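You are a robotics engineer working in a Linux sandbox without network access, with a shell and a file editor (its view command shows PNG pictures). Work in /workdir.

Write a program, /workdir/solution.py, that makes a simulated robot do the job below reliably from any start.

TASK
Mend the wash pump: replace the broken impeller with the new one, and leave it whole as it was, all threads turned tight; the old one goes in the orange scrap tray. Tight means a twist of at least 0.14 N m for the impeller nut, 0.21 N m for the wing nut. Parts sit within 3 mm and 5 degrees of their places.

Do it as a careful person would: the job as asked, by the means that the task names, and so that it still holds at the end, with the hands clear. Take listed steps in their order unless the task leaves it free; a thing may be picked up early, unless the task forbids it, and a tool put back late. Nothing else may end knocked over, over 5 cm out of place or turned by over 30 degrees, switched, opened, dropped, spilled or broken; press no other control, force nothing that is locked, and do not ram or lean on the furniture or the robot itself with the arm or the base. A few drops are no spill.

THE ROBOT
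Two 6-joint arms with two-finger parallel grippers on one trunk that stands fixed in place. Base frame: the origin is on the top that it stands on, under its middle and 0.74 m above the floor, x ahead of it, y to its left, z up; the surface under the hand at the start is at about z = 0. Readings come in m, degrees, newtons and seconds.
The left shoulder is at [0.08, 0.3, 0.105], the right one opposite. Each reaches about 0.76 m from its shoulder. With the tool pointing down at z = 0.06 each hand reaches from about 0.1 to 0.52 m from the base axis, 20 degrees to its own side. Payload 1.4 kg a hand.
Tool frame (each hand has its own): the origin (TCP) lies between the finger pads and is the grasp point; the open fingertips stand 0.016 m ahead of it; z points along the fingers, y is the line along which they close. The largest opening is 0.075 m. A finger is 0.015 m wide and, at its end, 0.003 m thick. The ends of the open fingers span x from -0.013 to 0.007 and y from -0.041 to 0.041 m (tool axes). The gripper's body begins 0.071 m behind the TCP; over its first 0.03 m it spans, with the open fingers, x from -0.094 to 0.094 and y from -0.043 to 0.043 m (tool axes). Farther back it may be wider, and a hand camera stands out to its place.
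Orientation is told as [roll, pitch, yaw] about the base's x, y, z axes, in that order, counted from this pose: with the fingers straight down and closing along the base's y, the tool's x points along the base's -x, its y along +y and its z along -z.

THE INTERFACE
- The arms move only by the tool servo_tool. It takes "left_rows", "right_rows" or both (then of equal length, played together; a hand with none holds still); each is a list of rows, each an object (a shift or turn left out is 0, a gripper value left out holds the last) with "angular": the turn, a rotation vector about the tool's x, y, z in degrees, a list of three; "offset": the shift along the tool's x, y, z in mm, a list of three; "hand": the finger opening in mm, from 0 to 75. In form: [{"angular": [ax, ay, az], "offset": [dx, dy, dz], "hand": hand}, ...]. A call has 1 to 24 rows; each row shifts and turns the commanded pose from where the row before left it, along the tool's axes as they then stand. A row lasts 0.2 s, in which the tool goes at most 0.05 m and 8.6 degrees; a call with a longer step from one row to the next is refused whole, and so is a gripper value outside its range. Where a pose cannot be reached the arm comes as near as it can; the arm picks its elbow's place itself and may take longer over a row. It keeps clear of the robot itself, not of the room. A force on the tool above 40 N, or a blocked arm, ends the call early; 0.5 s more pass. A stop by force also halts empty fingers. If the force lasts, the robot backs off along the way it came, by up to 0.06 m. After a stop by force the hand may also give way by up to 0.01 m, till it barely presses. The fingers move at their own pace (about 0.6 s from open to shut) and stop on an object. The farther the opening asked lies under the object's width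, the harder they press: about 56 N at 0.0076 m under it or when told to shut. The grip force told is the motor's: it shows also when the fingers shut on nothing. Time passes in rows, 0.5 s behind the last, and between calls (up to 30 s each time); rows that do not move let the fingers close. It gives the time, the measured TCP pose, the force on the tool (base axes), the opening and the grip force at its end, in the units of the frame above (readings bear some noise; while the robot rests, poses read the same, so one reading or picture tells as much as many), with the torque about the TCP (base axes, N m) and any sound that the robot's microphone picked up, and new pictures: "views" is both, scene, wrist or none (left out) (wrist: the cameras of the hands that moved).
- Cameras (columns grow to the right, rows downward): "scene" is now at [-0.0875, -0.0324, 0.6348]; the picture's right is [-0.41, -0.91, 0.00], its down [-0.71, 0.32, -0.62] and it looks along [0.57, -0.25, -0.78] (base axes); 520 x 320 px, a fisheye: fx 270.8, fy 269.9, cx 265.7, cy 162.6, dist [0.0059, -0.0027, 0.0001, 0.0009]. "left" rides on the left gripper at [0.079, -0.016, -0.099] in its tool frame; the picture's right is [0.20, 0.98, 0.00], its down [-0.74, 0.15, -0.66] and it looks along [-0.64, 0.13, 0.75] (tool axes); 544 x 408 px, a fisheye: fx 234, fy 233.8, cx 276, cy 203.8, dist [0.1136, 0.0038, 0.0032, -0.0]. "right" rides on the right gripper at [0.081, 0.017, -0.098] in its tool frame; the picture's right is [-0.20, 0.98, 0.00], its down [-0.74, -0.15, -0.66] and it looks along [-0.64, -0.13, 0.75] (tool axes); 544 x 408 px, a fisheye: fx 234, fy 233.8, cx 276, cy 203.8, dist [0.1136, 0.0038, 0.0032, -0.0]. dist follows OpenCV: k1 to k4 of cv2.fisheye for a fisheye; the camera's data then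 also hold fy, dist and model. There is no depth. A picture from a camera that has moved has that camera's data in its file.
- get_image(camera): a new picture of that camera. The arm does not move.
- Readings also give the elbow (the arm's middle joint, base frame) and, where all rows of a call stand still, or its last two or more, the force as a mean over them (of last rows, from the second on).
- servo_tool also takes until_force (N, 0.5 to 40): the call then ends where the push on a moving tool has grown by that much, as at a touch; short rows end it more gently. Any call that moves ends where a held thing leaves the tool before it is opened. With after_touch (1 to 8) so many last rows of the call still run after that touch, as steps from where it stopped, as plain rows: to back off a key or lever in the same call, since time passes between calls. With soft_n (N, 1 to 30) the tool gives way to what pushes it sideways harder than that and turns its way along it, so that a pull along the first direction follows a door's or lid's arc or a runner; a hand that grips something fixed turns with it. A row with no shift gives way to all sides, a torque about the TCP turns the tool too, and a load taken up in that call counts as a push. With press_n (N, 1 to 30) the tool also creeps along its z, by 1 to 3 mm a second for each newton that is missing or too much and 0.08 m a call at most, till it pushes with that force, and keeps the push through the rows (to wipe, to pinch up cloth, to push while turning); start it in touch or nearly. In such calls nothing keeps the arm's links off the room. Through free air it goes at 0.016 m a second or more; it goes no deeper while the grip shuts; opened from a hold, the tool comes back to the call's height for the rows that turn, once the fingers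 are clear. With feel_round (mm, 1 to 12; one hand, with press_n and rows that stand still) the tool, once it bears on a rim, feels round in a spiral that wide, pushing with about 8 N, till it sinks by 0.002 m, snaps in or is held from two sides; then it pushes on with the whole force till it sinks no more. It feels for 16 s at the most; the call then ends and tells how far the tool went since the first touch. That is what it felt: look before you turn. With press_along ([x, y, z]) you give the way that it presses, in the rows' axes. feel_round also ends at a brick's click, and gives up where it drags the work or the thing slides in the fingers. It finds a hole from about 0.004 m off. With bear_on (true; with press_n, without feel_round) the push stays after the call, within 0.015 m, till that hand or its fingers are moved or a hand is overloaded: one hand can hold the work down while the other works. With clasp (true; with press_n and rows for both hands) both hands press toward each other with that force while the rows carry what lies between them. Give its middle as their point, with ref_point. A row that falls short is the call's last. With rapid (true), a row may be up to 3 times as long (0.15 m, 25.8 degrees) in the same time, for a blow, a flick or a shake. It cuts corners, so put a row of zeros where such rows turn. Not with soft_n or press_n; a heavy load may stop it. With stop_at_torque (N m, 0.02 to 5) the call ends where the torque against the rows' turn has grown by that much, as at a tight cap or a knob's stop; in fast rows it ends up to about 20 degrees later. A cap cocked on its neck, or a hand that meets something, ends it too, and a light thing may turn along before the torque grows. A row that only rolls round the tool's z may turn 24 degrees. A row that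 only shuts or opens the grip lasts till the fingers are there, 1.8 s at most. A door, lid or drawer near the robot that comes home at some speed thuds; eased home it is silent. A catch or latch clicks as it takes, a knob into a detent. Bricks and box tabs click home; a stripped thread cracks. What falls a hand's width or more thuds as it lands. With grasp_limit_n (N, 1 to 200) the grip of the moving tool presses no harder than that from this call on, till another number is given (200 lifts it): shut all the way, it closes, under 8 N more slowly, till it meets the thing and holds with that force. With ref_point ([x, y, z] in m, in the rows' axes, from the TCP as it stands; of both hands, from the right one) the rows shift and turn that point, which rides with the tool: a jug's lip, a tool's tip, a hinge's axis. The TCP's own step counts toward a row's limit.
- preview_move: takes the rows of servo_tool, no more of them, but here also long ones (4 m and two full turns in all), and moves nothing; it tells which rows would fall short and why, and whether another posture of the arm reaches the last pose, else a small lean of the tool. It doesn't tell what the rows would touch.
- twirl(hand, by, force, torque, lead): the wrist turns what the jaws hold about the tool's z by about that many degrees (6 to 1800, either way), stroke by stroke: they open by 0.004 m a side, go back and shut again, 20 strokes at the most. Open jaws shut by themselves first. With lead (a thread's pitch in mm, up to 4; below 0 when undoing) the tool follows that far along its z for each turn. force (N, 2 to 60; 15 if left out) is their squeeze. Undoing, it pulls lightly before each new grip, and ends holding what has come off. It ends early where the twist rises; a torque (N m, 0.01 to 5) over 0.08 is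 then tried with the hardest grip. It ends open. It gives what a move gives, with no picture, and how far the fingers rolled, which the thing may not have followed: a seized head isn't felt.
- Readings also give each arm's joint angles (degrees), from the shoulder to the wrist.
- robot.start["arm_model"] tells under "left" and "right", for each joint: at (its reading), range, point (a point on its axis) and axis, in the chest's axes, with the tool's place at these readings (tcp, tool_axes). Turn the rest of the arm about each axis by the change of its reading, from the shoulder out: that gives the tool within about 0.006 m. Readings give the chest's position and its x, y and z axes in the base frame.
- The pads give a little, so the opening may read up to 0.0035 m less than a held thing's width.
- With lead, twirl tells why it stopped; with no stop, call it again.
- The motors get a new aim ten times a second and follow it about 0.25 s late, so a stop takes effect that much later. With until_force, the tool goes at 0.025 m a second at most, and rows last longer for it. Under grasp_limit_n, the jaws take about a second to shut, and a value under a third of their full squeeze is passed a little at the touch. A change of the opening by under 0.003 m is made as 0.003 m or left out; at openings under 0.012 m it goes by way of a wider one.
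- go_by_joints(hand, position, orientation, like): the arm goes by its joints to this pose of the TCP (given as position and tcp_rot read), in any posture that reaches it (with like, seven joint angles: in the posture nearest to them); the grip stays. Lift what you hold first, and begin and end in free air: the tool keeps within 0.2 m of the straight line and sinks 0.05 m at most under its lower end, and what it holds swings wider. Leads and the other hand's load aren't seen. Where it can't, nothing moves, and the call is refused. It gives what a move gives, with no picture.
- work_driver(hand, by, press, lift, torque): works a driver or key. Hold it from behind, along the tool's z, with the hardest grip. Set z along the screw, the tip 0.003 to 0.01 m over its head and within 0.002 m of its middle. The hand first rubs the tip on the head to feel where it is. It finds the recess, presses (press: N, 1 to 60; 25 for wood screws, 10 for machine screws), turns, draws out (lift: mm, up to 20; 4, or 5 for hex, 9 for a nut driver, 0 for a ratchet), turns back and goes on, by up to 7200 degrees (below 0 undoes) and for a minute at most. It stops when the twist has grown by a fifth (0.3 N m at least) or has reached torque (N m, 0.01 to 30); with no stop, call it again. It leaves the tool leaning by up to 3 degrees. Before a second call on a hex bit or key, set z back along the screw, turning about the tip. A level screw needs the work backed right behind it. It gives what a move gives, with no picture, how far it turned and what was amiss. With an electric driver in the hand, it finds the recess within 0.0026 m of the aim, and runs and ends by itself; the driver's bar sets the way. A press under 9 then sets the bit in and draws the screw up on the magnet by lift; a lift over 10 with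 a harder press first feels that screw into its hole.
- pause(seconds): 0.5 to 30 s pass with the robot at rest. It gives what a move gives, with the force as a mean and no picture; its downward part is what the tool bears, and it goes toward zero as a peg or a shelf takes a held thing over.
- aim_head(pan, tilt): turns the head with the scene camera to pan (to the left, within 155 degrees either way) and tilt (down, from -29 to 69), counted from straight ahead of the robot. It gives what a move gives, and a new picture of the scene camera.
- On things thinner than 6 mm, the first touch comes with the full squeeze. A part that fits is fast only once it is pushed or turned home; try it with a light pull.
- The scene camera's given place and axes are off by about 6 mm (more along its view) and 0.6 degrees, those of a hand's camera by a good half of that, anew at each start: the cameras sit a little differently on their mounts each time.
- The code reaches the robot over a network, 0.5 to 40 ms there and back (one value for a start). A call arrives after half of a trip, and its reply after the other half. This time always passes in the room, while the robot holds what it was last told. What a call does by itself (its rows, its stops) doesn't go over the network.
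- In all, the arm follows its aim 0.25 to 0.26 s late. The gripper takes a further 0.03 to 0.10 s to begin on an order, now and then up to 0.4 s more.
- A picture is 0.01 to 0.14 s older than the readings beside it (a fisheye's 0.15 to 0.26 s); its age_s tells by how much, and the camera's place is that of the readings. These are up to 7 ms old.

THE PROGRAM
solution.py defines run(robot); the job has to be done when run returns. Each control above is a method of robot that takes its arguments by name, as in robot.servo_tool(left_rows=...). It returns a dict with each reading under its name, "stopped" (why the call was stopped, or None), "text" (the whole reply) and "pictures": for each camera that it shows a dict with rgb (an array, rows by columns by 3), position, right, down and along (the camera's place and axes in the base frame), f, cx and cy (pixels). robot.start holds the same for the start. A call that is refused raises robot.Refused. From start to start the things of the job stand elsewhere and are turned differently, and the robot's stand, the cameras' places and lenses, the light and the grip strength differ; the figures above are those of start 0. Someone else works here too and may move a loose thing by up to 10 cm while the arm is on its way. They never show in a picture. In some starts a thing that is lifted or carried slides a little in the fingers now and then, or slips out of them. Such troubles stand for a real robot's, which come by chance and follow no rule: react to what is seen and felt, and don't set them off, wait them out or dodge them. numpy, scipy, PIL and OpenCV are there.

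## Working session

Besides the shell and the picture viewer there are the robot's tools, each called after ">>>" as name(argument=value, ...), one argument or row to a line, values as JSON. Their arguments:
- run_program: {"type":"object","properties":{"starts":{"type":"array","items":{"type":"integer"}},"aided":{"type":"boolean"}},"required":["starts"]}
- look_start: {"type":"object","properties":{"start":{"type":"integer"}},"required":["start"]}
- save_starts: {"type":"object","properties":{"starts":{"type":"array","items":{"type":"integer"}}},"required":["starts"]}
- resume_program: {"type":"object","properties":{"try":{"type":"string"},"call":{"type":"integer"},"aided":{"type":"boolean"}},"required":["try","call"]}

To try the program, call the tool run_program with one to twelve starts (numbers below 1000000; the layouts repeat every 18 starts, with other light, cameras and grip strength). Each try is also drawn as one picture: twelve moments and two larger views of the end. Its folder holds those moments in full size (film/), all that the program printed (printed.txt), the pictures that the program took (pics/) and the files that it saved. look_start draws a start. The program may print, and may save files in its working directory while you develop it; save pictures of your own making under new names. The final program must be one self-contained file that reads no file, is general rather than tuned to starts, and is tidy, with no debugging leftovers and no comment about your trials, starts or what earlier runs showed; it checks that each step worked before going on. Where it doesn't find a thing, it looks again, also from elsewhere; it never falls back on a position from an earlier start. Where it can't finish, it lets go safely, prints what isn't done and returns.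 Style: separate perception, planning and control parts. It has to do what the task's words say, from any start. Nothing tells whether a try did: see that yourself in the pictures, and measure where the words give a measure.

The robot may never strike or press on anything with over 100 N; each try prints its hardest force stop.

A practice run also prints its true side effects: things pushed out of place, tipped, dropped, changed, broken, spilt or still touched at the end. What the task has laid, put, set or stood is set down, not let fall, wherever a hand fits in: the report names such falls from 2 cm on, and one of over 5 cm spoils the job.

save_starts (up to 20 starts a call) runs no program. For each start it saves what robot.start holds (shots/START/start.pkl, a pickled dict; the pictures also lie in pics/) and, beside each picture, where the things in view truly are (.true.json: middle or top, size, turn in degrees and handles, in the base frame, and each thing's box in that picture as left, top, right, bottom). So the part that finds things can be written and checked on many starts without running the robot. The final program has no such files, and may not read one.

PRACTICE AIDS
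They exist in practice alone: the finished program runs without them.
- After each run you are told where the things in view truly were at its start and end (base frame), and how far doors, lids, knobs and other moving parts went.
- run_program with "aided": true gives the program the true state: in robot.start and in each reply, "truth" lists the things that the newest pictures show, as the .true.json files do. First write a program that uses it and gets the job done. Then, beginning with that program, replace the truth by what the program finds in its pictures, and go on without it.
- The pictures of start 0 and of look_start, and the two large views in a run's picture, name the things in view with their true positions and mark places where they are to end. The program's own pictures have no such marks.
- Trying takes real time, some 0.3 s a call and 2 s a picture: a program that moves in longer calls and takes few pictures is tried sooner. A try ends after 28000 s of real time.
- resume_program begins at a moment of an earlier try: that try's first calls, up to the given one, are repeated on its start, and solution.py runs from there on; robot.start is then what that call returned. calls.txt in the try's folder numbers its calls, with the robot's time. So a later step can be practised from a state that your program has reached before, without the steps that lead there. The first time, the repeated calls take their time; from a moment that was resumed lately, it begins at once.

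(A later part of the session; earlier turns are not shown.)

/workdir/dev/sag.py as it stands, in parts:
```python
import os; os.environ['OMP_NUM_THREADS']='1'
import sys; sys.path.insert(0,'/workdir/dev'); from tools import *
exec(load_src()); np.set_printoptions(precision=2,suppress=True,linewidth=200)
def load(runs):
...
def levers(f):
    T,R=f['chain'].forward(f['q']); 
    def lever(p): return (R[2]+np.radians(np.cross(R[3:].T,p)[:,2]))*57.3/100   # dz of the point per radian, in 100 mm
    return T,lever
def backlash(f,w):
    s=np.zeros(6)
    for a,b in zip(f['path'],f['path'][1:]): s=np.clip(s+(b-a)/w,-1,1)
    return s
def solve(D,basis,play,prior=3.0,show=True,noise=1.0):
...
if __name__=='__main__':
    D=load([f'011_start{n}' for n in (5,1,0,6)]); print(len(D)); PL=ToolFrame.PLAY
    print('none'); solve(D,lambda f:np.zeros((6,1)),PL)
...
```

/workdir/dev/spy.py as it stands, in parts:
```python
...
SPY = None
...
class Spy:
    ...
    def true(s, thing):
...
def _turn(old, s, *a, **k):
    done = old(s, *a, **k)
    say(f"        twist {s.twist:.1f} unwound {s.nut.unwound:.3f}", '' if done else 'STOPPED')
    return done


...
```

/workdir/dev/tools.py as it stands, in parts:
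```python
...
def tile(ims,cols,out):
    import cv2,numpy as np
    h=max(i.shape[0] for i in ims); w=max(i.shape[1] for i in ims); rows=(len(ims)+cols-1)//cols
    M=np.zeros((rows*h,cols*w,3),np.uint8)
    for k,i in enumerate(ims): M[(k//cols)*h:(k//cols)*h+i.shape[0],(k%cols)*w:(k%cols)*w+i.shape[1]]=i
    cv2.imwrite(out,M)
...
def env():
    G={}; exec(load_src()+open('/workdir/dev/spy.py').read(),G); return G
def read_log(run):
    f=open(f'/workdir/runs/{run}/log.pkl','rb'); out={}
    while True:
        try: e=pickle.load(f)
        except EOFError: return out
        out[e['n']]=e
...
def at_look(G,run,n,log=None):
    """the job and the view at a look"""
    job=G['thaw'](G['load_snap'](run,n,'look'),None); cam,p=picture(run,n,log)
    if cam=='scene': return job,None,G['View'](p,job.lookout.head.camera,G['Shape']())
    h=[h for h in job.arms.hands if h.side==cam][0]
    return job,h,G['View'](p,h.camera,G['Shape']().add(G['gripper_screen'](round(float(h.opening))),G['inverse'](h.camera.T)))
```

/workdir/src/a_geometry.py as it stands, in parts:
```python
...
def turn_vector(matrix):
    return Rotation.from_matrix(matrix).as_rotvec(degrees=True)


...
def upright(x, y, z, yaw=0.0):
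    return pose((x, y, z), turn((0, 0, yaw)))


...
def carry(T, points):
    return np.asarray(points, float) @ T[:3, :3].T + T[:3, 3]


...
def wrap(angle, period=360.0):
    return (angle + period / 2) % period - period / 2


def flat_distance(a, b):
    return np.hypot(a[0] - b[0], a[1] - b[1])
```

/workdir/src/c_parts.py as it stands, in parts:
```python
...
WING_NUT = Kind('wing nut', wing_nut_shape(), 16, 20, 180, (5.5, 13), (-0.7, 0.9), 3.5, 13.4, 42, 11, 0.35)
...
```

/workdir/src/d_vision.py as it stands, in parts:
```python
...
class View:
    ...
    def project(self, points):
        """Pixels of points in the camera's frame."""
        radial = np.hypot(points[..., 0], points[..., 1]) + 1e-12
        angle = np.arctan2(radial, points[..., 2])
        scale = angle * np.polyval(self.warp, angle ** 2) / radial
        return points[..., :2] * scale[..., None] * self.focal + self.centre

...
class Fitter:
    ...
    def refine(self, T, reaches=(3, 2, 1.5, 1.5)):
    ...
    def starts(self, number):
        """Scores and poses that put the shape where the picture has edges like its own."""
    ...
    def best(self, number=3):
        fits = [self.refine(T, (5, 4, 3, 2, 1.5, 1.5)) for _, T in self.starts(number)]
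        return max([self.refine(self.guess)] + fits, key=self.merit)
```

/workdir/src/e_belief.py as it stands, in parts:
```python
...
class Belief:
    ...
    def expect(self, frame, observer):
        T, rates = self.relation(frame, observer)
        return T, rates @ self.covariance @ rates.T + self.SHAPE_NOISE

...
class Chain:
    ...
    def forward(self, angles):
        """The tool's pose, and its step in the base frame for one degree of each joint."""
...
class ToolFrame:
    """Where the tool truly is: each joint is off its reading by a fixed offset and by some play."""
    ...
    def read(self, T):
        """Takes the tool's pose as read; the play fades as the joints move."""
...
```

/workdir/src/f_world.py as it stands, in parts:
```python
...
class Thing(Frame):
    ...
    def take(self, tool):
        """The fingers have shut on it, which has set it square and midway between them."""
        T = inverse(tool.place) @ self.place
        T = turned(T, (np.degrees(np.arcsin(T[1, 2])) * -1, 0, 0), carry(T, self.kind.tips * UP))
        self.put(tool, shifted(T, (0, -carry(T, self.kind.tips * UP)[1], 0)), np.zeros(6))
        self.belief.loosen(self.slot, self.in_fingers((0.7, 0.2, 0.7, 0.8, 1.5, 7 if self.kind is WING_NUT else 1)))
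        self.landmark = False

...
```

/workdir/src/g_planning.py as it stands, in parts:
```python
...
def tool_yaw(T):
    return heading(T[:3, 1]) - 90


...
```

```bash
cd /workdir && python3 - <<'E'
s=open('src/d_vision.py').read()
s=s.replace("""        fits = [self.refine(T, (5, 4, 3, 2, 1.5, 1.5)) for _, T in self.starts(number)]
        return max([self.refine(self.guess)] + fits, key=self.merit)
""","""        fits = [self.refine(T, (5, 4, 3, 2, 1.5, 1.5)) for _, T in self.starts(number)]
        fit, wander = max([self.refine(self.guess)] + fits, key=self.merit), np.sqrt(self.covariance[5, 5])
        turns = wander * np.array([-1.8, -0.9, 0.9, 1.8]) if wander > 1.5 else []
        return max([fit] + [self.refine(fit.T @ upright(0, 0, 0, yaw)) for yaw in turns], key=self.merit)
""")
open('src/d_vision.py','w').write(s)
s=open('src/f_world.py').read()
s=s.replace("7 if self.kind is WING_NUT else 1","11 if self.kind is WING_NUT else 1")
open('src/f_world.py','w').write(s)
s=open('dev/spy.py').read()
s=s.replace("""'' if done else 'STOPPED')""","""'' if done else 'STOPPED', SPY.true(s.nut))""")
open('dev/spy.py','w').write(s)
E
for r in 5 1; do python3 dev/calrep.py 011_start$r 2 >/dev/null; grep -a "see@" /tmp/rep_011_start$r/trace.txt | sed 's/  */ /g; s/\[ /[/g; s/ \]/]/g; s/col.*sd/sd/'; grep -a -A1 "see@82" /tmp/rep_011_start$r/trace.txt | tail -1; done; for r in 1 0 6; do grep -a "see@.*wing\|TROUBLE\|twist.*STOPPED\|stopped in" runs/011_start$r/trace.txt | grep -v "as much as was asked\|guide ring" | sed 's/  */ /g; s/\[ /[/g; s/ \]/]/g; s/sd.*//'; done
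```

```text
 see@12 motor ok 0.70 n334 d[-0.6 6.3 -1.1 2.4 0.6 -5.2] / 0.70 n334 d[-0.6 6.3 -1.1 2.4 0.6 -5.2] sd[19.5 20.4 9.1 2.9 2.8 2.8] 0.5s
 see@14 motor ok 0.71 n313 d[0.2 1.8 0.6 0.6 -0.4 -0.2] / 0.72 n313 d[0.3 1.9 0.6 0.7 -0.5 -0.2] sd[1.9 2.2 1.1 0.4 0.4 0.4] 0.3s
 see@16 motor ok 0.70 n316 d[0.7 -0.6 0.2 -0.3 0.1 0.1] / 0.71 n316 d[0.6 -0.7 0.2 -0.4 0.2 0.1] sd[1.7 1.8 0.9 0.3 0.3 0.3] 0.3s
 see@18 motor ok 0.73 n331 d[1.7 0.6 -0.6 -0.2 -0.6 0.2] / 0.75 n330 d[1.9 0.4 -0.7 -0.3 -0.7 0.2] sd[1.9 1.7 0.9 0.3 0.3 0.3] 0.2s
 see@20 motor ok 0.67 n331 d[-1.3 -1.3 -0.2 -0.2 0.2 -0.1] / 0.67 n331 d[-1.3 -1.4 -0.2 -0.2 0.2 -0.2] sd[1.6 1.6 0.9 0.3 0.3 0.3] 0.3s
 see@30 motor ok 0.75 n311 d[-9.1 12. 5.2 2.2 1. -1.3] / 0.75 n311 d[-9.1 12. 5.2 2.2 1. -1.3] sd[18.4 20.1 10.9 3. 2.7 2.8] 0.5s
 see@32 motor ok 0.73 n330 d[1. 0.4 -0.3 0.5 -0.6 -0.1] / 0.75 n330 d[1.2 0.5 -0.3 0.6 -0.8 -0.1] sd[2. 2. 1.2 0.4 0.4 0.4] 0.3s
 see@34 motor ok 0.75 n286 d[-2.6 1.2 0.6 0. 0.3 0.4] / 0.76 n286 d[-2.7 1. 0.6 -0.1 0.4 0.4] sd[1.7 1.8 1. 0.3 0.3 0.3] 0.3s
 see@36 motor ok 0.68 n304 d[0.1 -0.5 2. -0.6 -0.3 0.3] / 0.70 n306 d[0.2 -1. 1.9 -0.8 -0.3 0.3] sd[1.7 2. 1. 0.3 0.3 0.3] 0.3s
 see@38 motor ok 0.73 n315 d[1.2 -0.6 0. -0.1 0. -0.2] / 0.74 n313 d[0.9 -0.8 -0.1 -0.2 0.2 -0.2] sd[1.5 1.7 1. 0.3 0.2 0.3] 0.3s
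 see@41 motor ok 0.67 n301 d[-1.6 -0.8 1.5 0.1 0.1 -0.] / 0.68 n302 d[-1.7 -0.5 1.5 0.3 0.2 -0.] sd[1.7 1.7 0.9 0.3 0.3 0.3] 0.3s
 see@43 motor ok 0.65 n265 d[0.1 0.2 0.2 0.1 0. 0.] / 0.66 n265 d[0.1 0.4 0.2 0.2 0.1 0.1] sd[0.8 0.8 0.6 0.2 0.2 0.2] 0.3s
 see@50 motor ok 0.60 n198 d[-3.3 -0.4 0.7 0.2 0.3 -0.2] / 0.64 n197 d[-3.1 -0. 0.5 0.5 0.2 -0.3] sd[1.5 1.5 0.8 0.3 0.3 0.3] 0.3s
 see@60 motor ok 0.60 n200 d[-2.7 0.6 0.4 0.3 0.3 -0.1] / 0.61 n199 d[-2.6 0.9 0.2 0.5 0.2 -0.3] sd[1.5 1.5 0.8 0.3 0.3 0.4] 0.3s
 see@70 motor ok 0.62 n202 d[-1.6 0.3 0. 0.2 0.2 -0.1] / 0.62 n202 d[-1.6 0.5 -0. 0.3 0.2 -0.2] sd[1.5 1.5 0.8 0.3 0.3 0.4] 0.3s
 see@82 wing nut ok 0.63 n36 d[-0.8 -0.5 0.6 -1.3 -2.1 -18.2] / 0.67 n34 d[-0.5 -0.6 0.5 -1.2 -3.7 -17.4] sd[0.8 0.5 0.8 1.1 1.5 11.] 0.2s
 see@84 wing nut ok 0.71 n34 d[0. 0. 0. -0. -0.4 0.1] / 0.73 n34 d[0.2 0.1 -0.1 0.2 -1.4 0.3] sd[0.5 0.3 0.5 0.8 1. 0.9] 0.1s
 see@91 wing nut ok 0.79 n62 d[-1.3 0.8 0.2 -0.1 0. -0.5] / 0.79 n62 d[-1.1 0.9 0.5 -0.2 -0.3 -0.4] sd[1.3 0.9 0.9 0.6 0.6 2.1] 0.2s
        at [326.8  42.1 139.1] yaw -152.8 tilt 2.2 offseat [ 1.26 -0.24 29.16] inhand [ 0.8  0.5 15.1] | true [320.  47. 140.] yaw 28.0 tilt 2 offseat [ 0. -3. 30.]
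 see@12 motor ok 0.70 n328 d[1.9 27.3 -1. 3.2 2.2 2.] / 0.70 n328 d[1.8 27.3 -1.1 3.2 2.2 2.] sd[19.2 20.7 10. 3. 2.7 2.8] 0.5s
 see@14 motor ok 0.66 n301 d[-0.1 1.3 1.5 0.6 -0.4 -0.3] / 0.68 n301 d[0. 1.6 1.5 0.8 -0.5 -0.3] sd[1.9 2.2 1.2 0.4 0.4 0.4] 0.3s
 see@16 motor ok 0.74 n296 d[0.1 -0.7 -0.3 -0.2 0.2 0.2] / 0.74 n296 d[0. -0.7 -0.3 -0.2 0.2 0.2] sd[1.7 1.8 1. 0.3 0.3 0.3] 0.2s
 see@18 motor ok 0.76 n333 d[1.6 -0.4 -0.8 -0.3 -0.4 0.2] / 0.77 n333 d[1.7 -0.6 -0.8 -0.4 -0.5 0.2] sd[1.9 1.8 1. 0.3 0.3 0.3] 0.2s
 see@20 motor ok 0.69 n327 d[-1. -0.5 -0.3 -0.1 0.2 -0.2] / 0.69 n327 d[-1. -0.7 -0.3 -0.2 0.1 -0.3] sd[1.6 1.6 0.9 0.3 0.3 0.3] 0.3s
 see@30 motor ok 0.71 n322 d[-5.7 -5.4 0.3 -1.3 1.4 0.5] / 0.71 n323 d[-5.8 -5.5 0.3 -1.4 1.4 0.5] sd[18.5 19.8 9.9 3. 2.8 2.8] 0.4s
 see@32 motor ok 0.72 n330 d[0.3 -2.1 -1.4 0.1 -0.5 -0.1] / 0.73 n330 d[0.5 -2. -1.5 0.2 -0.6 -0.2] sd[2.1 2. 1.2 0.4 0.4 0.4] 0.3s
 see@34 motor ok 0.69 n294 d[-1.9 2.1 1.1 0.2 0.2 0.3] / 0.70 n296 d[-2.1 1.7 1.1 -0.1 0.4 0.4] sd[1.7 1.8 1. 0.3 0.3 0.3] 0.3s
 see@36 motor ok 0.64 n308 d[-0.7 -0.6 1.1 -0.5 -0.2 0.3] / 0.68 n306 d[-0.5 -1.1 1.2 -0.8 -0.3 0.8] sd[1.7 2. 1. 0.3 0.3 0.3] 0.2s
 see@38 motor ok 0.69 n318 d[1.8 -0.7 -0.4 -0.1 -0. -0.2] / 0.70 n316 d[1.3 -0.9 -0.5 -0.2 0.2 -0.2] sd[1.5 1.7 0.9 0.3 0.2 0.3] 0.3s
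 see@40 motor ok 0.69 n280 d[-2.5 2.3 1.4 -0. 0.3 0.2] / 0.70 n281 d[-2.6 2.2 1.3 -0.1 0.4 0.4] sd[1.4 1.4 0.9 0.2 0.2 0.3] 0.4s
 see@42 motor ok 0.66 n272 d[-0.8 0.5 0.5 -0. 0.1 0.] / 0.67 n271 d[-0.9 0.5 0.5 -0.1 0.1 0.4] sd[0.7 0.7 0.6 0.2 0.2 0.2] 0.4s
 see@48 motor ok 0.69 n262 d[0.4 -3.4 -1.2 -0.4 -0.4 -0.1] / 0.71 n263 d[0.6 -3.3 -1.2 -0.3 -0.6 -0.1] sd[1.6 1.6 1. 0.3 0.3 0.3] 0.3s
 see@58 motor ok 0.70 n263 d[0.7 -2.7 -0.3 -0.2 -0.3 -0.1] / 0.71 n264 d[0.9 -2.6 -0.3 -0.2 -0.4 -0.] sd[1.6 1.6 0.9 0.3 0.3 0.4] 0.3s
 see@68 motor ok 0.69 n263 d[0.4 -1.5 0.3 -0.2 -0.3 -0.] / 0.69 n263 d[0.5 -1.5 0.3 -0.2 -0.3 -0.] sd[1.6 1.6 0.9 0.3 0.3 0.4] 0.3s
 see@78 motor ok 0.69 n265 d[1. -1.6 -0.3 -0.2 -0.2 0.] / 0.70 n265 d[1. -1.5 -0.3 -0.1 -0.3 0.1] sd[1.6 1.6 0.9 0.3 0.3 0.4] 0.3s
 see@84 wing nut ok 0.45 n40 d[0.9 -0.5 -0.9 -2.4 0.3 -18.2] / 0.57 n33 d[3. 0.8 1.3 2.8 -2.5 25.4] sd[0.8 0.4 0.8 1.8 1.5 10.9] 0.2s
 see@86 wing nut ok 0.46 n33 d[-0.1 -0.1 -0.2 -0.1 -0.3 -0.1] / 0.62 n31 d[-1.7 0.1 -1.4 1.7 1.4 -3.6] sd[0.9 0.5 0.9 1.6 1.2 1.1] 0.2s
 see@94 wing nut ok 0.46 n62 d[-1.6 0.5 -0.8 -0. -0.1 0.5] / 0.57 n62 d[-1.1 0.3 -0.5 -0.3 -1. -5.2] sd[2.1 1.2 2. 0.6 0.6 2.7] 0.2s
 see@84 wing nut ok 0.37 n37 d[0.8 0.3 -0.5 1. 0.8 8.4] / 0.50 n33 d[-0.9 0.2 -3. 2.8 -0.8 17.] col 1.00 
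 see@86 wing nut ok 0.42 n32 d[-0.1 0. -0. 0.1 0.3 0.4] / 0.59 n32 d[-0.9 0.2 -0.5 1.1 2.1 2.2] col 1.00 
 see@94 wing nut ok 0.54 n62 d[0.2 0.1 0.3 -0. -0. -1.4] / 0.58 n62 d[0.5 0. 0.2 0.2 -0.8 -4.2] col 1.00 
 see@138 wing nut NO 0.35 n49 d[-0.1 0.1 0. -0.1 -0.5 6.6] / 0.39 n53 d[6.2 0.3 -4. -0.9 -2.2 10.6] col 1.00 
 see@140 wing nut ok 0.44 n49 d[-0.2 0.1 0.1 -0.1 -0.2 9.1] / 0.45 n47 d[1.5 -0.3 0.8 0.4 -3. -4.3] col 1.00 
 see@147 wing nut ok 0.53 n62 d[-0.8 -0.4 0.2 -0. 0.1 -1.1] / 0.53 n62 d[-1. -0.5 0.1 -0.5 0.4 -1.7] col 1.00 
 see@194 wing nut NO 0.34 n43 d[0. 0.3 0.3 -0.2 -0.2 7.9] / 0.32 n50 d[0.4 -0.1 -1.2 -0.1 -2.5 -3.1] col 1.00 
 see@197 wing nut ok 0.49 n43 d[0.2 -0.1 -0.6 -0.4 -0.4 -21.4] / 0.45 n44 d[2. 0.1 0.4 -0.6 -4.7 7.4] col 1.00 
 see@203 wing nut ok 0.69 n62 d[-1.7 -0.3 0.4 0. 0.1 0.4] / 0.69 n62 d[-1.8 -0.3 0.4 0.2 0.2 0.5] col 1.00 
 see@85 wing nut ok 0.53 n41 d[-0.3 0. 0. -0.3 -1.2 -20.9] / 0.49 n48 d[0.5 0. -0.7 0. -2.3 0.1] col 1.00 
 see@87 wing nut ok 0.69 n40 d[0.2 0.1 -0.2 -0.1 -0.6 -0.2] / 0.70 n39 d[0.6 0.2 -0.1 0. -1.5 -0.4] col 1.00 
 see@94 wing nut ok 0.79 n62 d[-2.3 -0.9 0.6 -0. 0.2 0.1] / 0.80 n62 d[-2.8 -1. 0.6 -0.5 1.1 -0.1] col 1.00 
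 see@141 wing nut NO 0.37 n41 d[-0.3 0.1 0.3 -0. -1. 6.7] / 0.44 n42 d[1.2 -0.1 1.8 -0.6 -3.4 20.] col 1.00 
 see@144 wing nut NO 0.40 n44 d[-0.3 -0.1 0.1 0.2 -0.9 -0.] / 0.47 n44 d[-0.5 -0.1 -0.9 0.5 -2.3 0.6] col 1.00 
 see@151 wing nut ok 0.75 n62 d[-0.5 -0.1 0.1 0.1 0. -20.2] / 0.59 n62 d[-0.6 -0.1 -0.3 0.1 -0.3 -5.7] col 1.00 
 see@198 wing nut NO 0.41 n45 d[-0. -0.3 0. -0. -0.8 -19.8] / 0.37 n49 d[-0.5 -0.2 -0.3 0.1 -2.1 -4.] col 1.00 
 see@201 wing nut ok 0.64 n43 d[-0.5 -0.2 0.2 -0.3 -1.8 -20.3] / 0.46 n49 d[-0.6 -0.1 -0.3 0.1 -2. -2.5] col 1.00 
 see@208 wing nut ok 0.78 n62 d[-1.4 0.5 0.3 -0. 0.1 0.7] / 0.78 n62 d[-1.5 0.5 0.2 -0.2 -0.1 0.9] col 1.00 
 see@85 wing nut ok 0.52 n37 d[-1.3 0.4 1.1 0.9 -0.6 12.] / 0.45 n44 d[-1.4 0.4 2.1 0.7 1.4 10.3] col 0.92 
 see@87 wing nut NO 0.31 n37 d[0. 0. 0. 0. -0.1 0.] / 0.36 n36 d[-0.4 0. -0.5 -0.2 -1.3 -0.3] col 1.00 
 see@95 wing nut ok 0.54 n62 d[-0.6 0.3 0.2 -0. -0.1 0.5] / 0.57 n62 d[-0.2 0.3 0.1 -0.2 -1.4 -0.3] col 1.00 
 see@139 wing nut NO 0.37 n45 d[0.8 -0. -0.5 0. -0.6 -4.7] / 0.43 n48 d[2. -0.1 -0.7 0.4 -3.9 -1.3] col 1.00 
 see@141 wing nut ok 0.46 n43 d[1. 0. -0.7 0. 0. -5.8] / 0.48 n48 d[1.2 0. -0.8 -0.1 -1.3 10.8] col 1.00 
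 see@148 wing nut ok 0.54 n62 d[-2. 0.2 0.6 -0. 0.1 0.1] / 0.76 n62 d[-1.7 0.5 1. 1. -0.4 -13.9] col 1.00 
 see@196 wing nut ok 0.43 n45 d[0.8 -0. -0.5 -0. 0.3 8.] / 0.45 n45 d[2.3 0. -0. -0.5 -2.1 6.6] col 0.85 
 see@198 wing nut ok 0.43 n41 d[0.1 -0.1 -0.1 -0. -0.6 -0.1] / 0.45 n44 d[0.8 -0. -0.2 -0.4 -2.7 -2.3] col 1.00 
 see@205 wing nut ok 0.50 n62 d[0.1 0.4 -0.1 -0. -0.1 1.] / 0.55 n62 d[0.3 0.3 -0.3 -0.5 -1.4 3.4] col 1.00 
```

```bash
cd /workdir && cat > /tmp/a.py <<'E'
import sys; sys.path.insert(0,'/workdir/dev')
from sag import *
D=load([f'011_start{n}' for n in (5,1,0,6)]); PL=ToolFrame.PLAY
nll,x,keys=solve(D,lambda f:np.zeros((6,1)),PL)
for k in keys: print(k,x[keys.index(k)*12:][:12])
for f in D:
    if f['run'][-1] in '51' and f['side']=='left': print(f['run'][-1],f['n'],f['q'].round(0),'res',f['res'].round(1),'dq',f['dq'].round(2),backlash(f,2).round(1))
E
python3 /tmp/a.py | sed 's/  */ /g'
```

```text
nll -9.3 chi/n 0.94 rms at tip [0.79 0.84 0.85 0.15 0.13 0.19] 
 coef [0.] 
 sd [3.]
('011_start0', 'left') [ 1.56 -0.78 1.97 -2.63 -0.01 1.1 -0.07 -0.21 -0.07 -0.29 0.33 0.37]
('011_start0', 'right') [ 0.17 1.19 -0.52 1.19 1.71 -2.15 0.18 -0.79 -0.66 0.03 -0.31 -0.57]
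('011_start1', 'left') [ 1.97 -2.54 3.35 -4.39 -0.96 0.64 -0.17 0.59 0.62 -0.36 0.34 0.38]
('011_start1', 'right') [ 0.86 -1.11 1.55 -2.3 -0.56 1.47 0.38 -0.96 -0.25 -0.02 -0.22 -0.64]
('011_start5', 'left') [ 0.32 -1.32 1.63 -2.06 -1.26 4.75 -0.39 -1.35 -1.09 -0.44 0.21 0.67]
('011_start5', 'right') [-0.01 0.71 0.11 0.68 0.97 -0.12 0.37 -0.48 -0.39 -0.13 -0.22 -0.66]
('011_start6', 'left') [-1.97 0.39 0.64 1.26 -2.75 0.64 -0.59 -0.72 -0.69 -0.01 0.15 0.78]
('011_start6', 'right') [-0.48 0.75 0.06 1.02 0.38 0.34 0.33 -0.18 -0.7 0. -0.33 -0.69]
5 12 [50. 11. 77. 85. 90. -0.] res [ 0.4 -0.5 -0.4 0.1 0. 0. ] dq [-0.02 -0.19 0.13 -0.01 -0.02 -0.04] [ 1. 1. -1. 0. 0. -0.1]
5 14 [ 59. 9. 83. 85. 92. -71.] res [ 0.8 0.8 -0.5 -0.1 -0.1 -0.1] dq [ 0.15 0.22 -0.37 0.28 -0.06 0.29] [ 1. -0.5 1. 0.1 0.9 -1. ]
5 16 [51. 15. 78. 85. 92. -1.] res [ 0.8 0.1 0.2 -0. -0. 0. ] dq [ 0.13 -0.08 0.15 -0.04 0.02 0.13] [-1. 1. -1. 0. -0.2 1. ]
5 18 [42. 9. 83. 85. 90. 70.] res [ 0.1 -0.2 -0.7 0.2 -0.1 0.1] dq [-0.12 -0.05 -0.07 0.06 -0.2 -0.24] [-1. -1. 1. -0.1 -0.5 1. ]
5 20 [47. 7. 83. 85. 91. 25.] res [-0.7 -0.7 -0.8 -0. 0. -0.1] dq [-0.17 -0.01 -0.18 0.15 0.03 -0.03] [ 1. -1. -0. 0.1 0.2 -1. ]
5 41 [ 48. 22. 68. 85. 89. -52.] res [ 0. -0.5 0.8 -0.1 0. -0. ] dq [-0.02 -0.1 0.33 -0.19 0.06 -0.01] [ 0.9 1. -0.5 -0.2 -1. -1. ]
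5 43 [ 48. 25. 71. 83. 88. -52.] res [ 0.2 -0.1 1.2 -0.2 -0. 0.1] dq [ 0.06 0.06 0.21 -0.12 0.07 -0.06] [-0.1 1. 1. -0.9 -0. -0.1]
5 50 [ 49. 23. 76. 83. 87. -87.] res [-1.6 -1.4 0.7 -0.1 0.4 -0.4] dq [-0.17 -0.21 0.48 -0.5 0.33 0.2 ] [ 1. -1. 1. -0. -1. -1.]
5 60 [ 49. 22. 76. 83. 87. -88.] res [-1.7 -0.7 0.7 0. 0.4 -0.3] dq [-0.14 -0.13 0.36 -0.52 0.25 0.16] [ 1. -1. 1. -0. -1. -1.]
5 70 [ 49. 22. 75. 84. 87. -88.] res [-1.3 -1. 0.5 -0. 0.4 -0.3] dq [-0.09 -0.21 0.44 -0.49 0.34 0.19] [ 1. -1. 1. 0. -1. -1.]
5 93 [ 55. 5. 89. 85. 91. -39.] res [ 0.7 1. -0.6 -0. -0. -0.1] dq [ 0.21 0.16 -0.3 0.19 0.02 0.33] [ 1. -1. 1. 1. 1. -1.]
5 95 [ 55. 7. 96. 79. 91. -40.] res [ 0.3 0.7 -0.5 0.1 0.1 0.2] dq [ 0.17 -0.05 -0.08 -0. 0.05 0. ] [-0. 0.8 1. -1. -0.1 -0. ]
5 101 [ 59. 0. 103. 79. 91. -83.] res [-0.1 0.7 -1.5 0.1 -0.1 -0.1] dq [-0.05 0.09 -0.46 0.31 -0.17 0.05] [ 1. -1. 1. 0. 0. -1.]
5 111 [ 59. -0. 103. 79. 91. -84.] res [ 0. 0.8 -1.6 0.1 -0.2 -0. ] dq [-0.07 0.17 -0.57 0.42 -0.24 -0.06] [ 1. -1. 1. -0. 0. -1.]
5 121 [ 59. 0. 102. 80. 91. -83.] res [-0.3 0.6 -1.7 0. -0.2 -0. ] dq [-0.09 0.19 -0.61 0.46 -0.16 -0.07] [ 1. -1. 1. 0. 0. -1.]
5 203 [51. 16. 75. 84. 91. -4.] res [ 0.9 -0.3 0.3 -0. -0. 0.1] dq [ 0.09 -0.19 0.3 -0.09 -0.01 0. ] [ 1. 1. 0.4 -1. -0.1 -0.3]
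5 205 [51. 15. 85. 75. 91. -4.] res [ 0.6 -0.3 0.5 -0.2 -0. 0.1] dq [ 0.09 -0. 0.12 0.03 0.07 0.01] [-0.2 -0.7 1. -1. 0. -0.2]
5 222 [49. 21. 75. 84. 91. 9.] res [ 0.4 -0.4 1.1 0. -0.1 0.1] dq [-0.03 -0.11 0.42 -0.25 -0.1 -0.1 ] [ 1. 1. -1. 1. 1. 1.]
5 224 [49. 22. 80. 80. 91. 10.] res [ 0.7 -0.3 1.1 -0.1 -0.1 0.1] dq [ 0.06 -0.02 0.3 -0.15 -0.01 -0.06] [-0.1 0.3 1. -1. 0.1 -0.1]
1 12 [56. 19. 66. 85. 90. -0.] res [ 0.9 -0.6 0.6 -0.3 0.2 0.1] dq [ 0.24 -0.19 0.37 -0.09 0.37 0.09] [ 1. 1. -1. -0.1 -0.1 -0. ]
1 14 [ 61. 16. 75. 85. 91. -72.] res [-1.7 -0.7 0.8 -0. 0. -0.1] dq [-0.28 0.02 0.15 -0.16 0.02 -0.18] [ 1. -1. 1. -0.1 0.5 -1. ]
1 16 [54. 21. 69. 85. 91. -0.] res [ 0.7 -1.3 1. -0.1 0.1 0.1] dq [ 0.08 -0.37 0.73 -0.32 0.17 -0.02] [-1. 1. -1. 0. -0.2 1. ]
1 18 [47. 16. 75. 85. 90. 73.] res [-0. 0.5 -0.3 -0. 0.1 0.1] dq [ 0.07 0.09 -0.19 0.06 0.05 -0.07] [-1. -1. 1. 0. -0.6 1. ]
1 20 [50. 14. 75. 85. 90. 27.] res [ 0.2 -0.5 -0.5 -0.1 0.1 -0.3] dq [ 0.06 -0.06 -0.07 0.18 0.22 0.31] [ 1. -1. -0.3 0.1 0.3 -1. ]
1 97 [ 58. 12. 81. 85. 91. -30.] res [ 2.3 1. -1.1 0.1 0.1 0. ] dq [ 0.48 -0.16 -0.08 0.1 0.11 0.46] [ 0.9 1. -0.5 -0.1 0.1 -1. ]
1 99 [ 58. 17. 83. 83. 91. -30.] res [ 1.6 1.2 0.6 0.2 -0.1 -0.1] dq [ 0.23 -0.08 0.19 -0.25 -0.16 0.32] [-0.3 1. 1. -0.7 -0.1 -0.1]
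1 106 [ 62. 10. 93. 81. 91. -81.] res [ 0.3 1.7 -1. 0.2 -0. -0.2] dq [ 0.14 0.22 -0.5 0.15 -0.09 0.3 ] [ 1. -1. 1. -0.1 -0.1 -1. ]
1 116 [ 62. 10. 93. 81. 91. -81.] res [ 0.4 1.6 -0.9 0.2 -0.1 -0.2] dq [ 0.09 0.16 -0.42 0.09 -0.18 0.3 ] [ 1. -1. 1. -0.1 0. -1. ]
1 126 [ 62. 9. 92. 82. 91. -81.] res [ 0.5 2. -0.9 0.2 -0. -0.2] dq [ 0.18 0.2 -0.44 0.05 -0.11 0.35] [ 1. -1. 1. -0.1 0. -1. ]
1 206 [54. 20. 70. 80. 91. 1.] res [ 0.5 -1.6 1.4 -0.3 0.1 0.2] dq [ 0.07 -0.27 0.66 -0.21 0.26 -0.16] [ 1. 0.5 1. -1. -0.4 -0.3]
1 208 [54. 19. 79. 72. 91. 1.] res [-0.2 -1.7 0.9 -0.5 0.2 0.1] dq [ 0.03 0.02 0.17 0.13 0.38 -0.12] [-0.1 -0.8 1. -1. -0.1 0. ]
1 225 [47. 20. 76. 84. 91. 84.] res [-1.9 -0.8 -0. 0.5 -0.1 -0.2] dq [-0.49 -0.21 0.35 -0.43 -0.37 -0.23] [ 1. 1. -0.8 1. 1. 1. ]
1 227 [47. 22. 79. 82. 91. 84.] res [-2.6 -0.9 0.4 0.5 -0.2 -0.4] dq [-0.64 -0.16 0.38 -0.52 -0.46 -0.2 ] [ 0.2 1. 1. -1. 0.2 0.1]
```

```bash
cd /workdir && cat >> dev/tools.py <<'E'
def snaps(run):
    f=open(f'/workdir/runs/{run}/snaps.pkl','rb'); S={}
    while True:
        try: n,t,d=pickle.load(f)
        except EOFError: return S
        if t.startswith('look'): S[n]=d
def crop(v,centre,half,S,pts=None,text='',gamma=0.6,col=(0,0,255)):
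    import cv2,numpy as np
    c=np.clip(np.round(v.project(centre)).astype(int),half,v.size-half); x0,y0=c-half
    im=cv2.resize((255*(v.rgb[y0:y0+2*half,x0:x0+2*half,::-1]/255)**gamma).astype(np.uint8),None,fx=S,fy=S,interpolation=cv2.INTER_CUBIC)
    if pts is not None:
        for u in v.project(pts): cv2.circle(im,tuple(int(a) for a in np.round(((u-[x0,y0]+.5)*S-.5)*16)),20,col,-1,cv2.LINE_AA,4)
    cv2.putText(im,text,(3,14),0,.45,(0,255,255),1); return im
E
cat > /tmp/a.py <<'E'
import sys,re; sys.path.insert(0,'/workdir/dev'); from tools import *
G=env(); globals().update(G); ims=[]
for r in (5,1,0,6):
    run=f'011_start{r}'; L=read_log(run); S=snaps(run); G['load_snap']=lambda r,n,t:S[n]
    for n in [int(n) for n in re.findall(r'see@(\d+) wing nut',open(f'runs/{run}/trace.txt').read())]:
        job,h,v=at_look(G,run,n,L); w=job.world
        if h.load is None: continue
        nut=h.load; T,C=w.belief.expect(nut,v.camera)
        t=min([t for t in L[n]['r']['truth'] if t['name']=='wing nut'],key=lambda t:flat_distance(np.array(t['centre'])*1000,nut.position))
        ims.append(crop(v,carry(T,(0,0,10)),40,3.2,None,f"{r} {n} {h.side[0]} o{h.opening:.1f} rel {wrap(t['yaw']-tool_yaw(h.place),180):.0f}"))
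tile(ims,6,'v/a.png')
E
python3 /tmp/a.py; cat > /tmp/b.py <<'E'
import sys; sys.path.insert(0,'/workdir/dev')
from sag import *
D=load([f'011_start{n}' for n in (5,1,0,6)]); PL=ToolFrame.PLAY
nll,x,keys=solve(D,lambda f:np.zeros((6,1)),PL)
for k in keys:
    ch=[f for f in D if (f['run'],f['side'])==k][0]['chain']; e=x[keys.index(k)*12:][:6]
    out=[]
    for q in (ch.rest,np.array([0,5,90,85,90,0.]),np.array([0,25,95,60,90,0.]),np.array([0,0,90,0,90,0.])):
        A,B=ch.forward(q)[0],ch.forward(q+e)[0]; out.append((B-A)[:3,3].round(1))
    print(k,*out,turn_vector(B[:3,:3]@A[:3,:3].T))
E
python3 /tmp/b.py
```

```text
nll -9.3 chi/n 0.94 rms at tip [0.79 0.84 0.85 0.15 0.13 0.19] 
   coef [0.] 
   sd   [3.]
('011_start0', 'left') [  3.1 -10.2  -4.8] [ 3.1 -7.7 -5.9] [ 1.1 -9.9 -4.5] [ -1.6 -14.6   1. ] [-1.12 -1.43 -1.59]
('011_start0', 'right') [-2.5 -5.6 -3.7] [-1.8 -5.9 -1.8] [-3.6 -5.6 -3.5] [  4.5  -5.1 -10.7] [-2.18  1.89 -1.5 ]
('011_start1', 'left') [  4.3 -15.   -1.1] [  3.7 -11.9  -5. ] [  3.  -14.7  -1. ] [ -9.  -20.3  11.4] [-0.67 -3.56 -2.95]
('011_start1', 'right') [ 3.2  7.9 -1.1] [ 2.9  6.5 -2.8] [ 2.5  7.7 -1. ] [-3.5 10.3  5.9] [ 1.48 -1.84  1.44]
('011_start5', 'left') [ 2.  -9.2  0.1] [ 1.6 -8.7 -2. ] [ 1.5 -9.1  0.1] [ -4.7 -10.1   6.1] [-4.73 -1.68 -1.64]
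('011_start5', 'right') [-3.  -3.  -3.8] [-2.5 -3.  -2.6] [-4.4 -3.  -3.6] [ 2.8 -3.  -9.8] [-0.13  1.5  -0.98]
('011_start6', 'left') [-7.5  3.  -3.1] [-7.  -0.2 -2.5] [-9.2  2.6 -3. ] [  0.7   8.9 -14.1] [-0.74  2.3  -0.76]
('011_start6', 'right') [-4.2 -3.7 -3.6] [-3.7 -2.9 -2.3] [-5.6 -3.6 -3.4] [  2.7  -5.1 -11.2] [ 0.34  1.84 -0.86]
```

View /workdir/v/a.png

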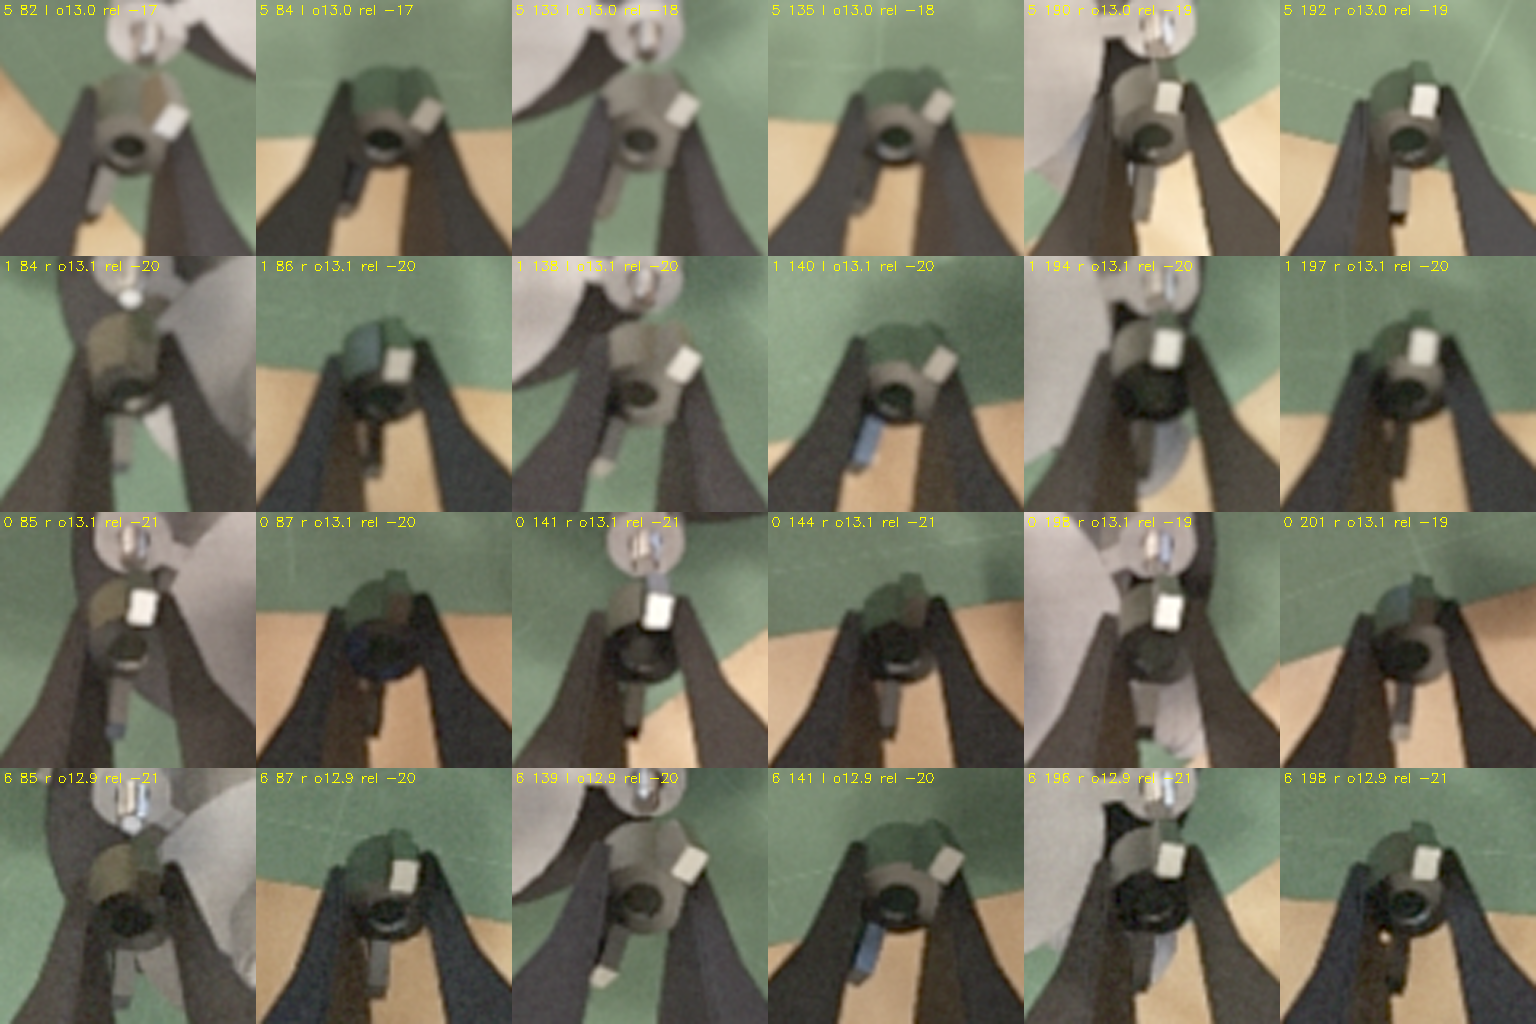

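```bash
cd /workdir && cat > /tmp/b.py <<'E'
import sys; sys.path.insert(0,'/workdir/dev')
from sag import *
D=load([f'011_start{n}' for n in (5,1,0,6)]); PL=ToolFrame.PLAY
keys=sorted({(f['run'],f['side']) for f in D})
def per(b,shared=None):
    def g(f):
        B=b(f); out=np.zeros((6,B.shape[1]*len(keys))); i=keys.index((f['run'],f['side']))*B.shape[1]; out[:,i:i+B.shape[1]]=B
        return out if shared is None else np.hstack([shared(f),out])
    return g
def grav(f):
    T,lever=levers(f); l0=lever(T[:3,2]*-100); lx=lever(T[:3,2]*-100+T[:3,0]*100)-l0
    return np.hstack([np.diag(l0)[:,1:5],np.diag(lx)[:,1:5]])
slope=lambda f:np.diag((f['q']-[0,15,85,80,90,0])/57.3)
roll=lambda f:np.hstack([np.eye(6)*np.cos(np.radians(f['q'][5])),np.eye(6)*np.sin(np.radians(f['q'][5]))])
def geo(f):
    # link length errors: shifts of the tool along upper arm, forearm, base z, wrist
    T,R=f['chain'].forward(f['q']); ax=R[3:].T; pts=[]
    return None
def t(name,b,prior,pl=1):
    print(name,prior,pl,round(solve(D,b,PL*pl,prior,False)[0],1),np.sqrt((np.array([f['res'] for f in D])**2).mean(0)))
for pl in (0.5,0.7,1,1.4): t('none',lambda f:np.zeros((6,1)),1,pl)
for p in (0.1,0.3): t('shared backlash',lambda f:np.diag(backlash(f,6)),p,0.7)
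t('shared roll',roll,0.15,0.7); t('shared grav',grav,0.15,0.7)
for p in (0.3,1): t('per slope',per(slope),p,0.7)
for p in (0.1,0.3): t('per grav',per(grav),p,0.7)
for p in (0.1,0.3): t('per roll',per(roll),p,0.7)
for p in (0.05,0.15): t('per backlash',per(lambda f:np.diag(backlash(f,2))),p,0.7)
E
python3 /tmp/b.py
```

```text
none 1 0.5 -17.9 [0.74 0.73 0.71 0.15 0.14 0.2 ]
none 1 0.7 -38.1 [0.76 0.78 0.78 0.15 0.13 0.19]
none 1 1 -9.3 [0.79 0.84 0.85 0.15 0.13 0.19]
none 1 1.4 61.2 [0.82 0.9  0.9  0.16 0.13 0.19]
shared backlash 0.1 0.7 -48.8 [0.74 0.76 0.79 0.15 0.12 0.16]
shared backlash 0.3 0.7 -44.7 [0.74 0.76 0.8  0.15 0.12 0.16]
shared roll 0.15 0.7 -49.9 [0.72 0.77 0.77 0.14 0.13 0.16]
shared grav 0.15 0.7 -43.9 [0.75 0.76 0.74 0.14 0.13 0.19]
per slope 0.3 0.7 -101.0 [0.75 0.6  0.51 0.17 0.16 0.17]
per slope 1 0.7 -112.6 [0.69 0.5  0.51 0.16 0.17 0.17]
per grav 0.1 0.7 -104.5 [0.76 0.65 0.46 0.14 0.14 0.19]
per grav 0.3 0.7 -141.0 [0.72 0.59 0.31 0.14 0.14 0.19]
per roll 0.1 0.7 -58.7 [0.68 0.71 0.69 0.14 0.13 0.16]
per roll 0.3 0.7 -44.5 [0.68 0.7  0.64 0.13 0.11 0.14]
per backlash 0.05 0.7 -41.0 [0.73 0.75 0.76 0.15 0.13 0.17]
per backlash 0.15 0.7 -21.0 [0.72 0.73 0.76 0.15 0.12 0.16]
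```

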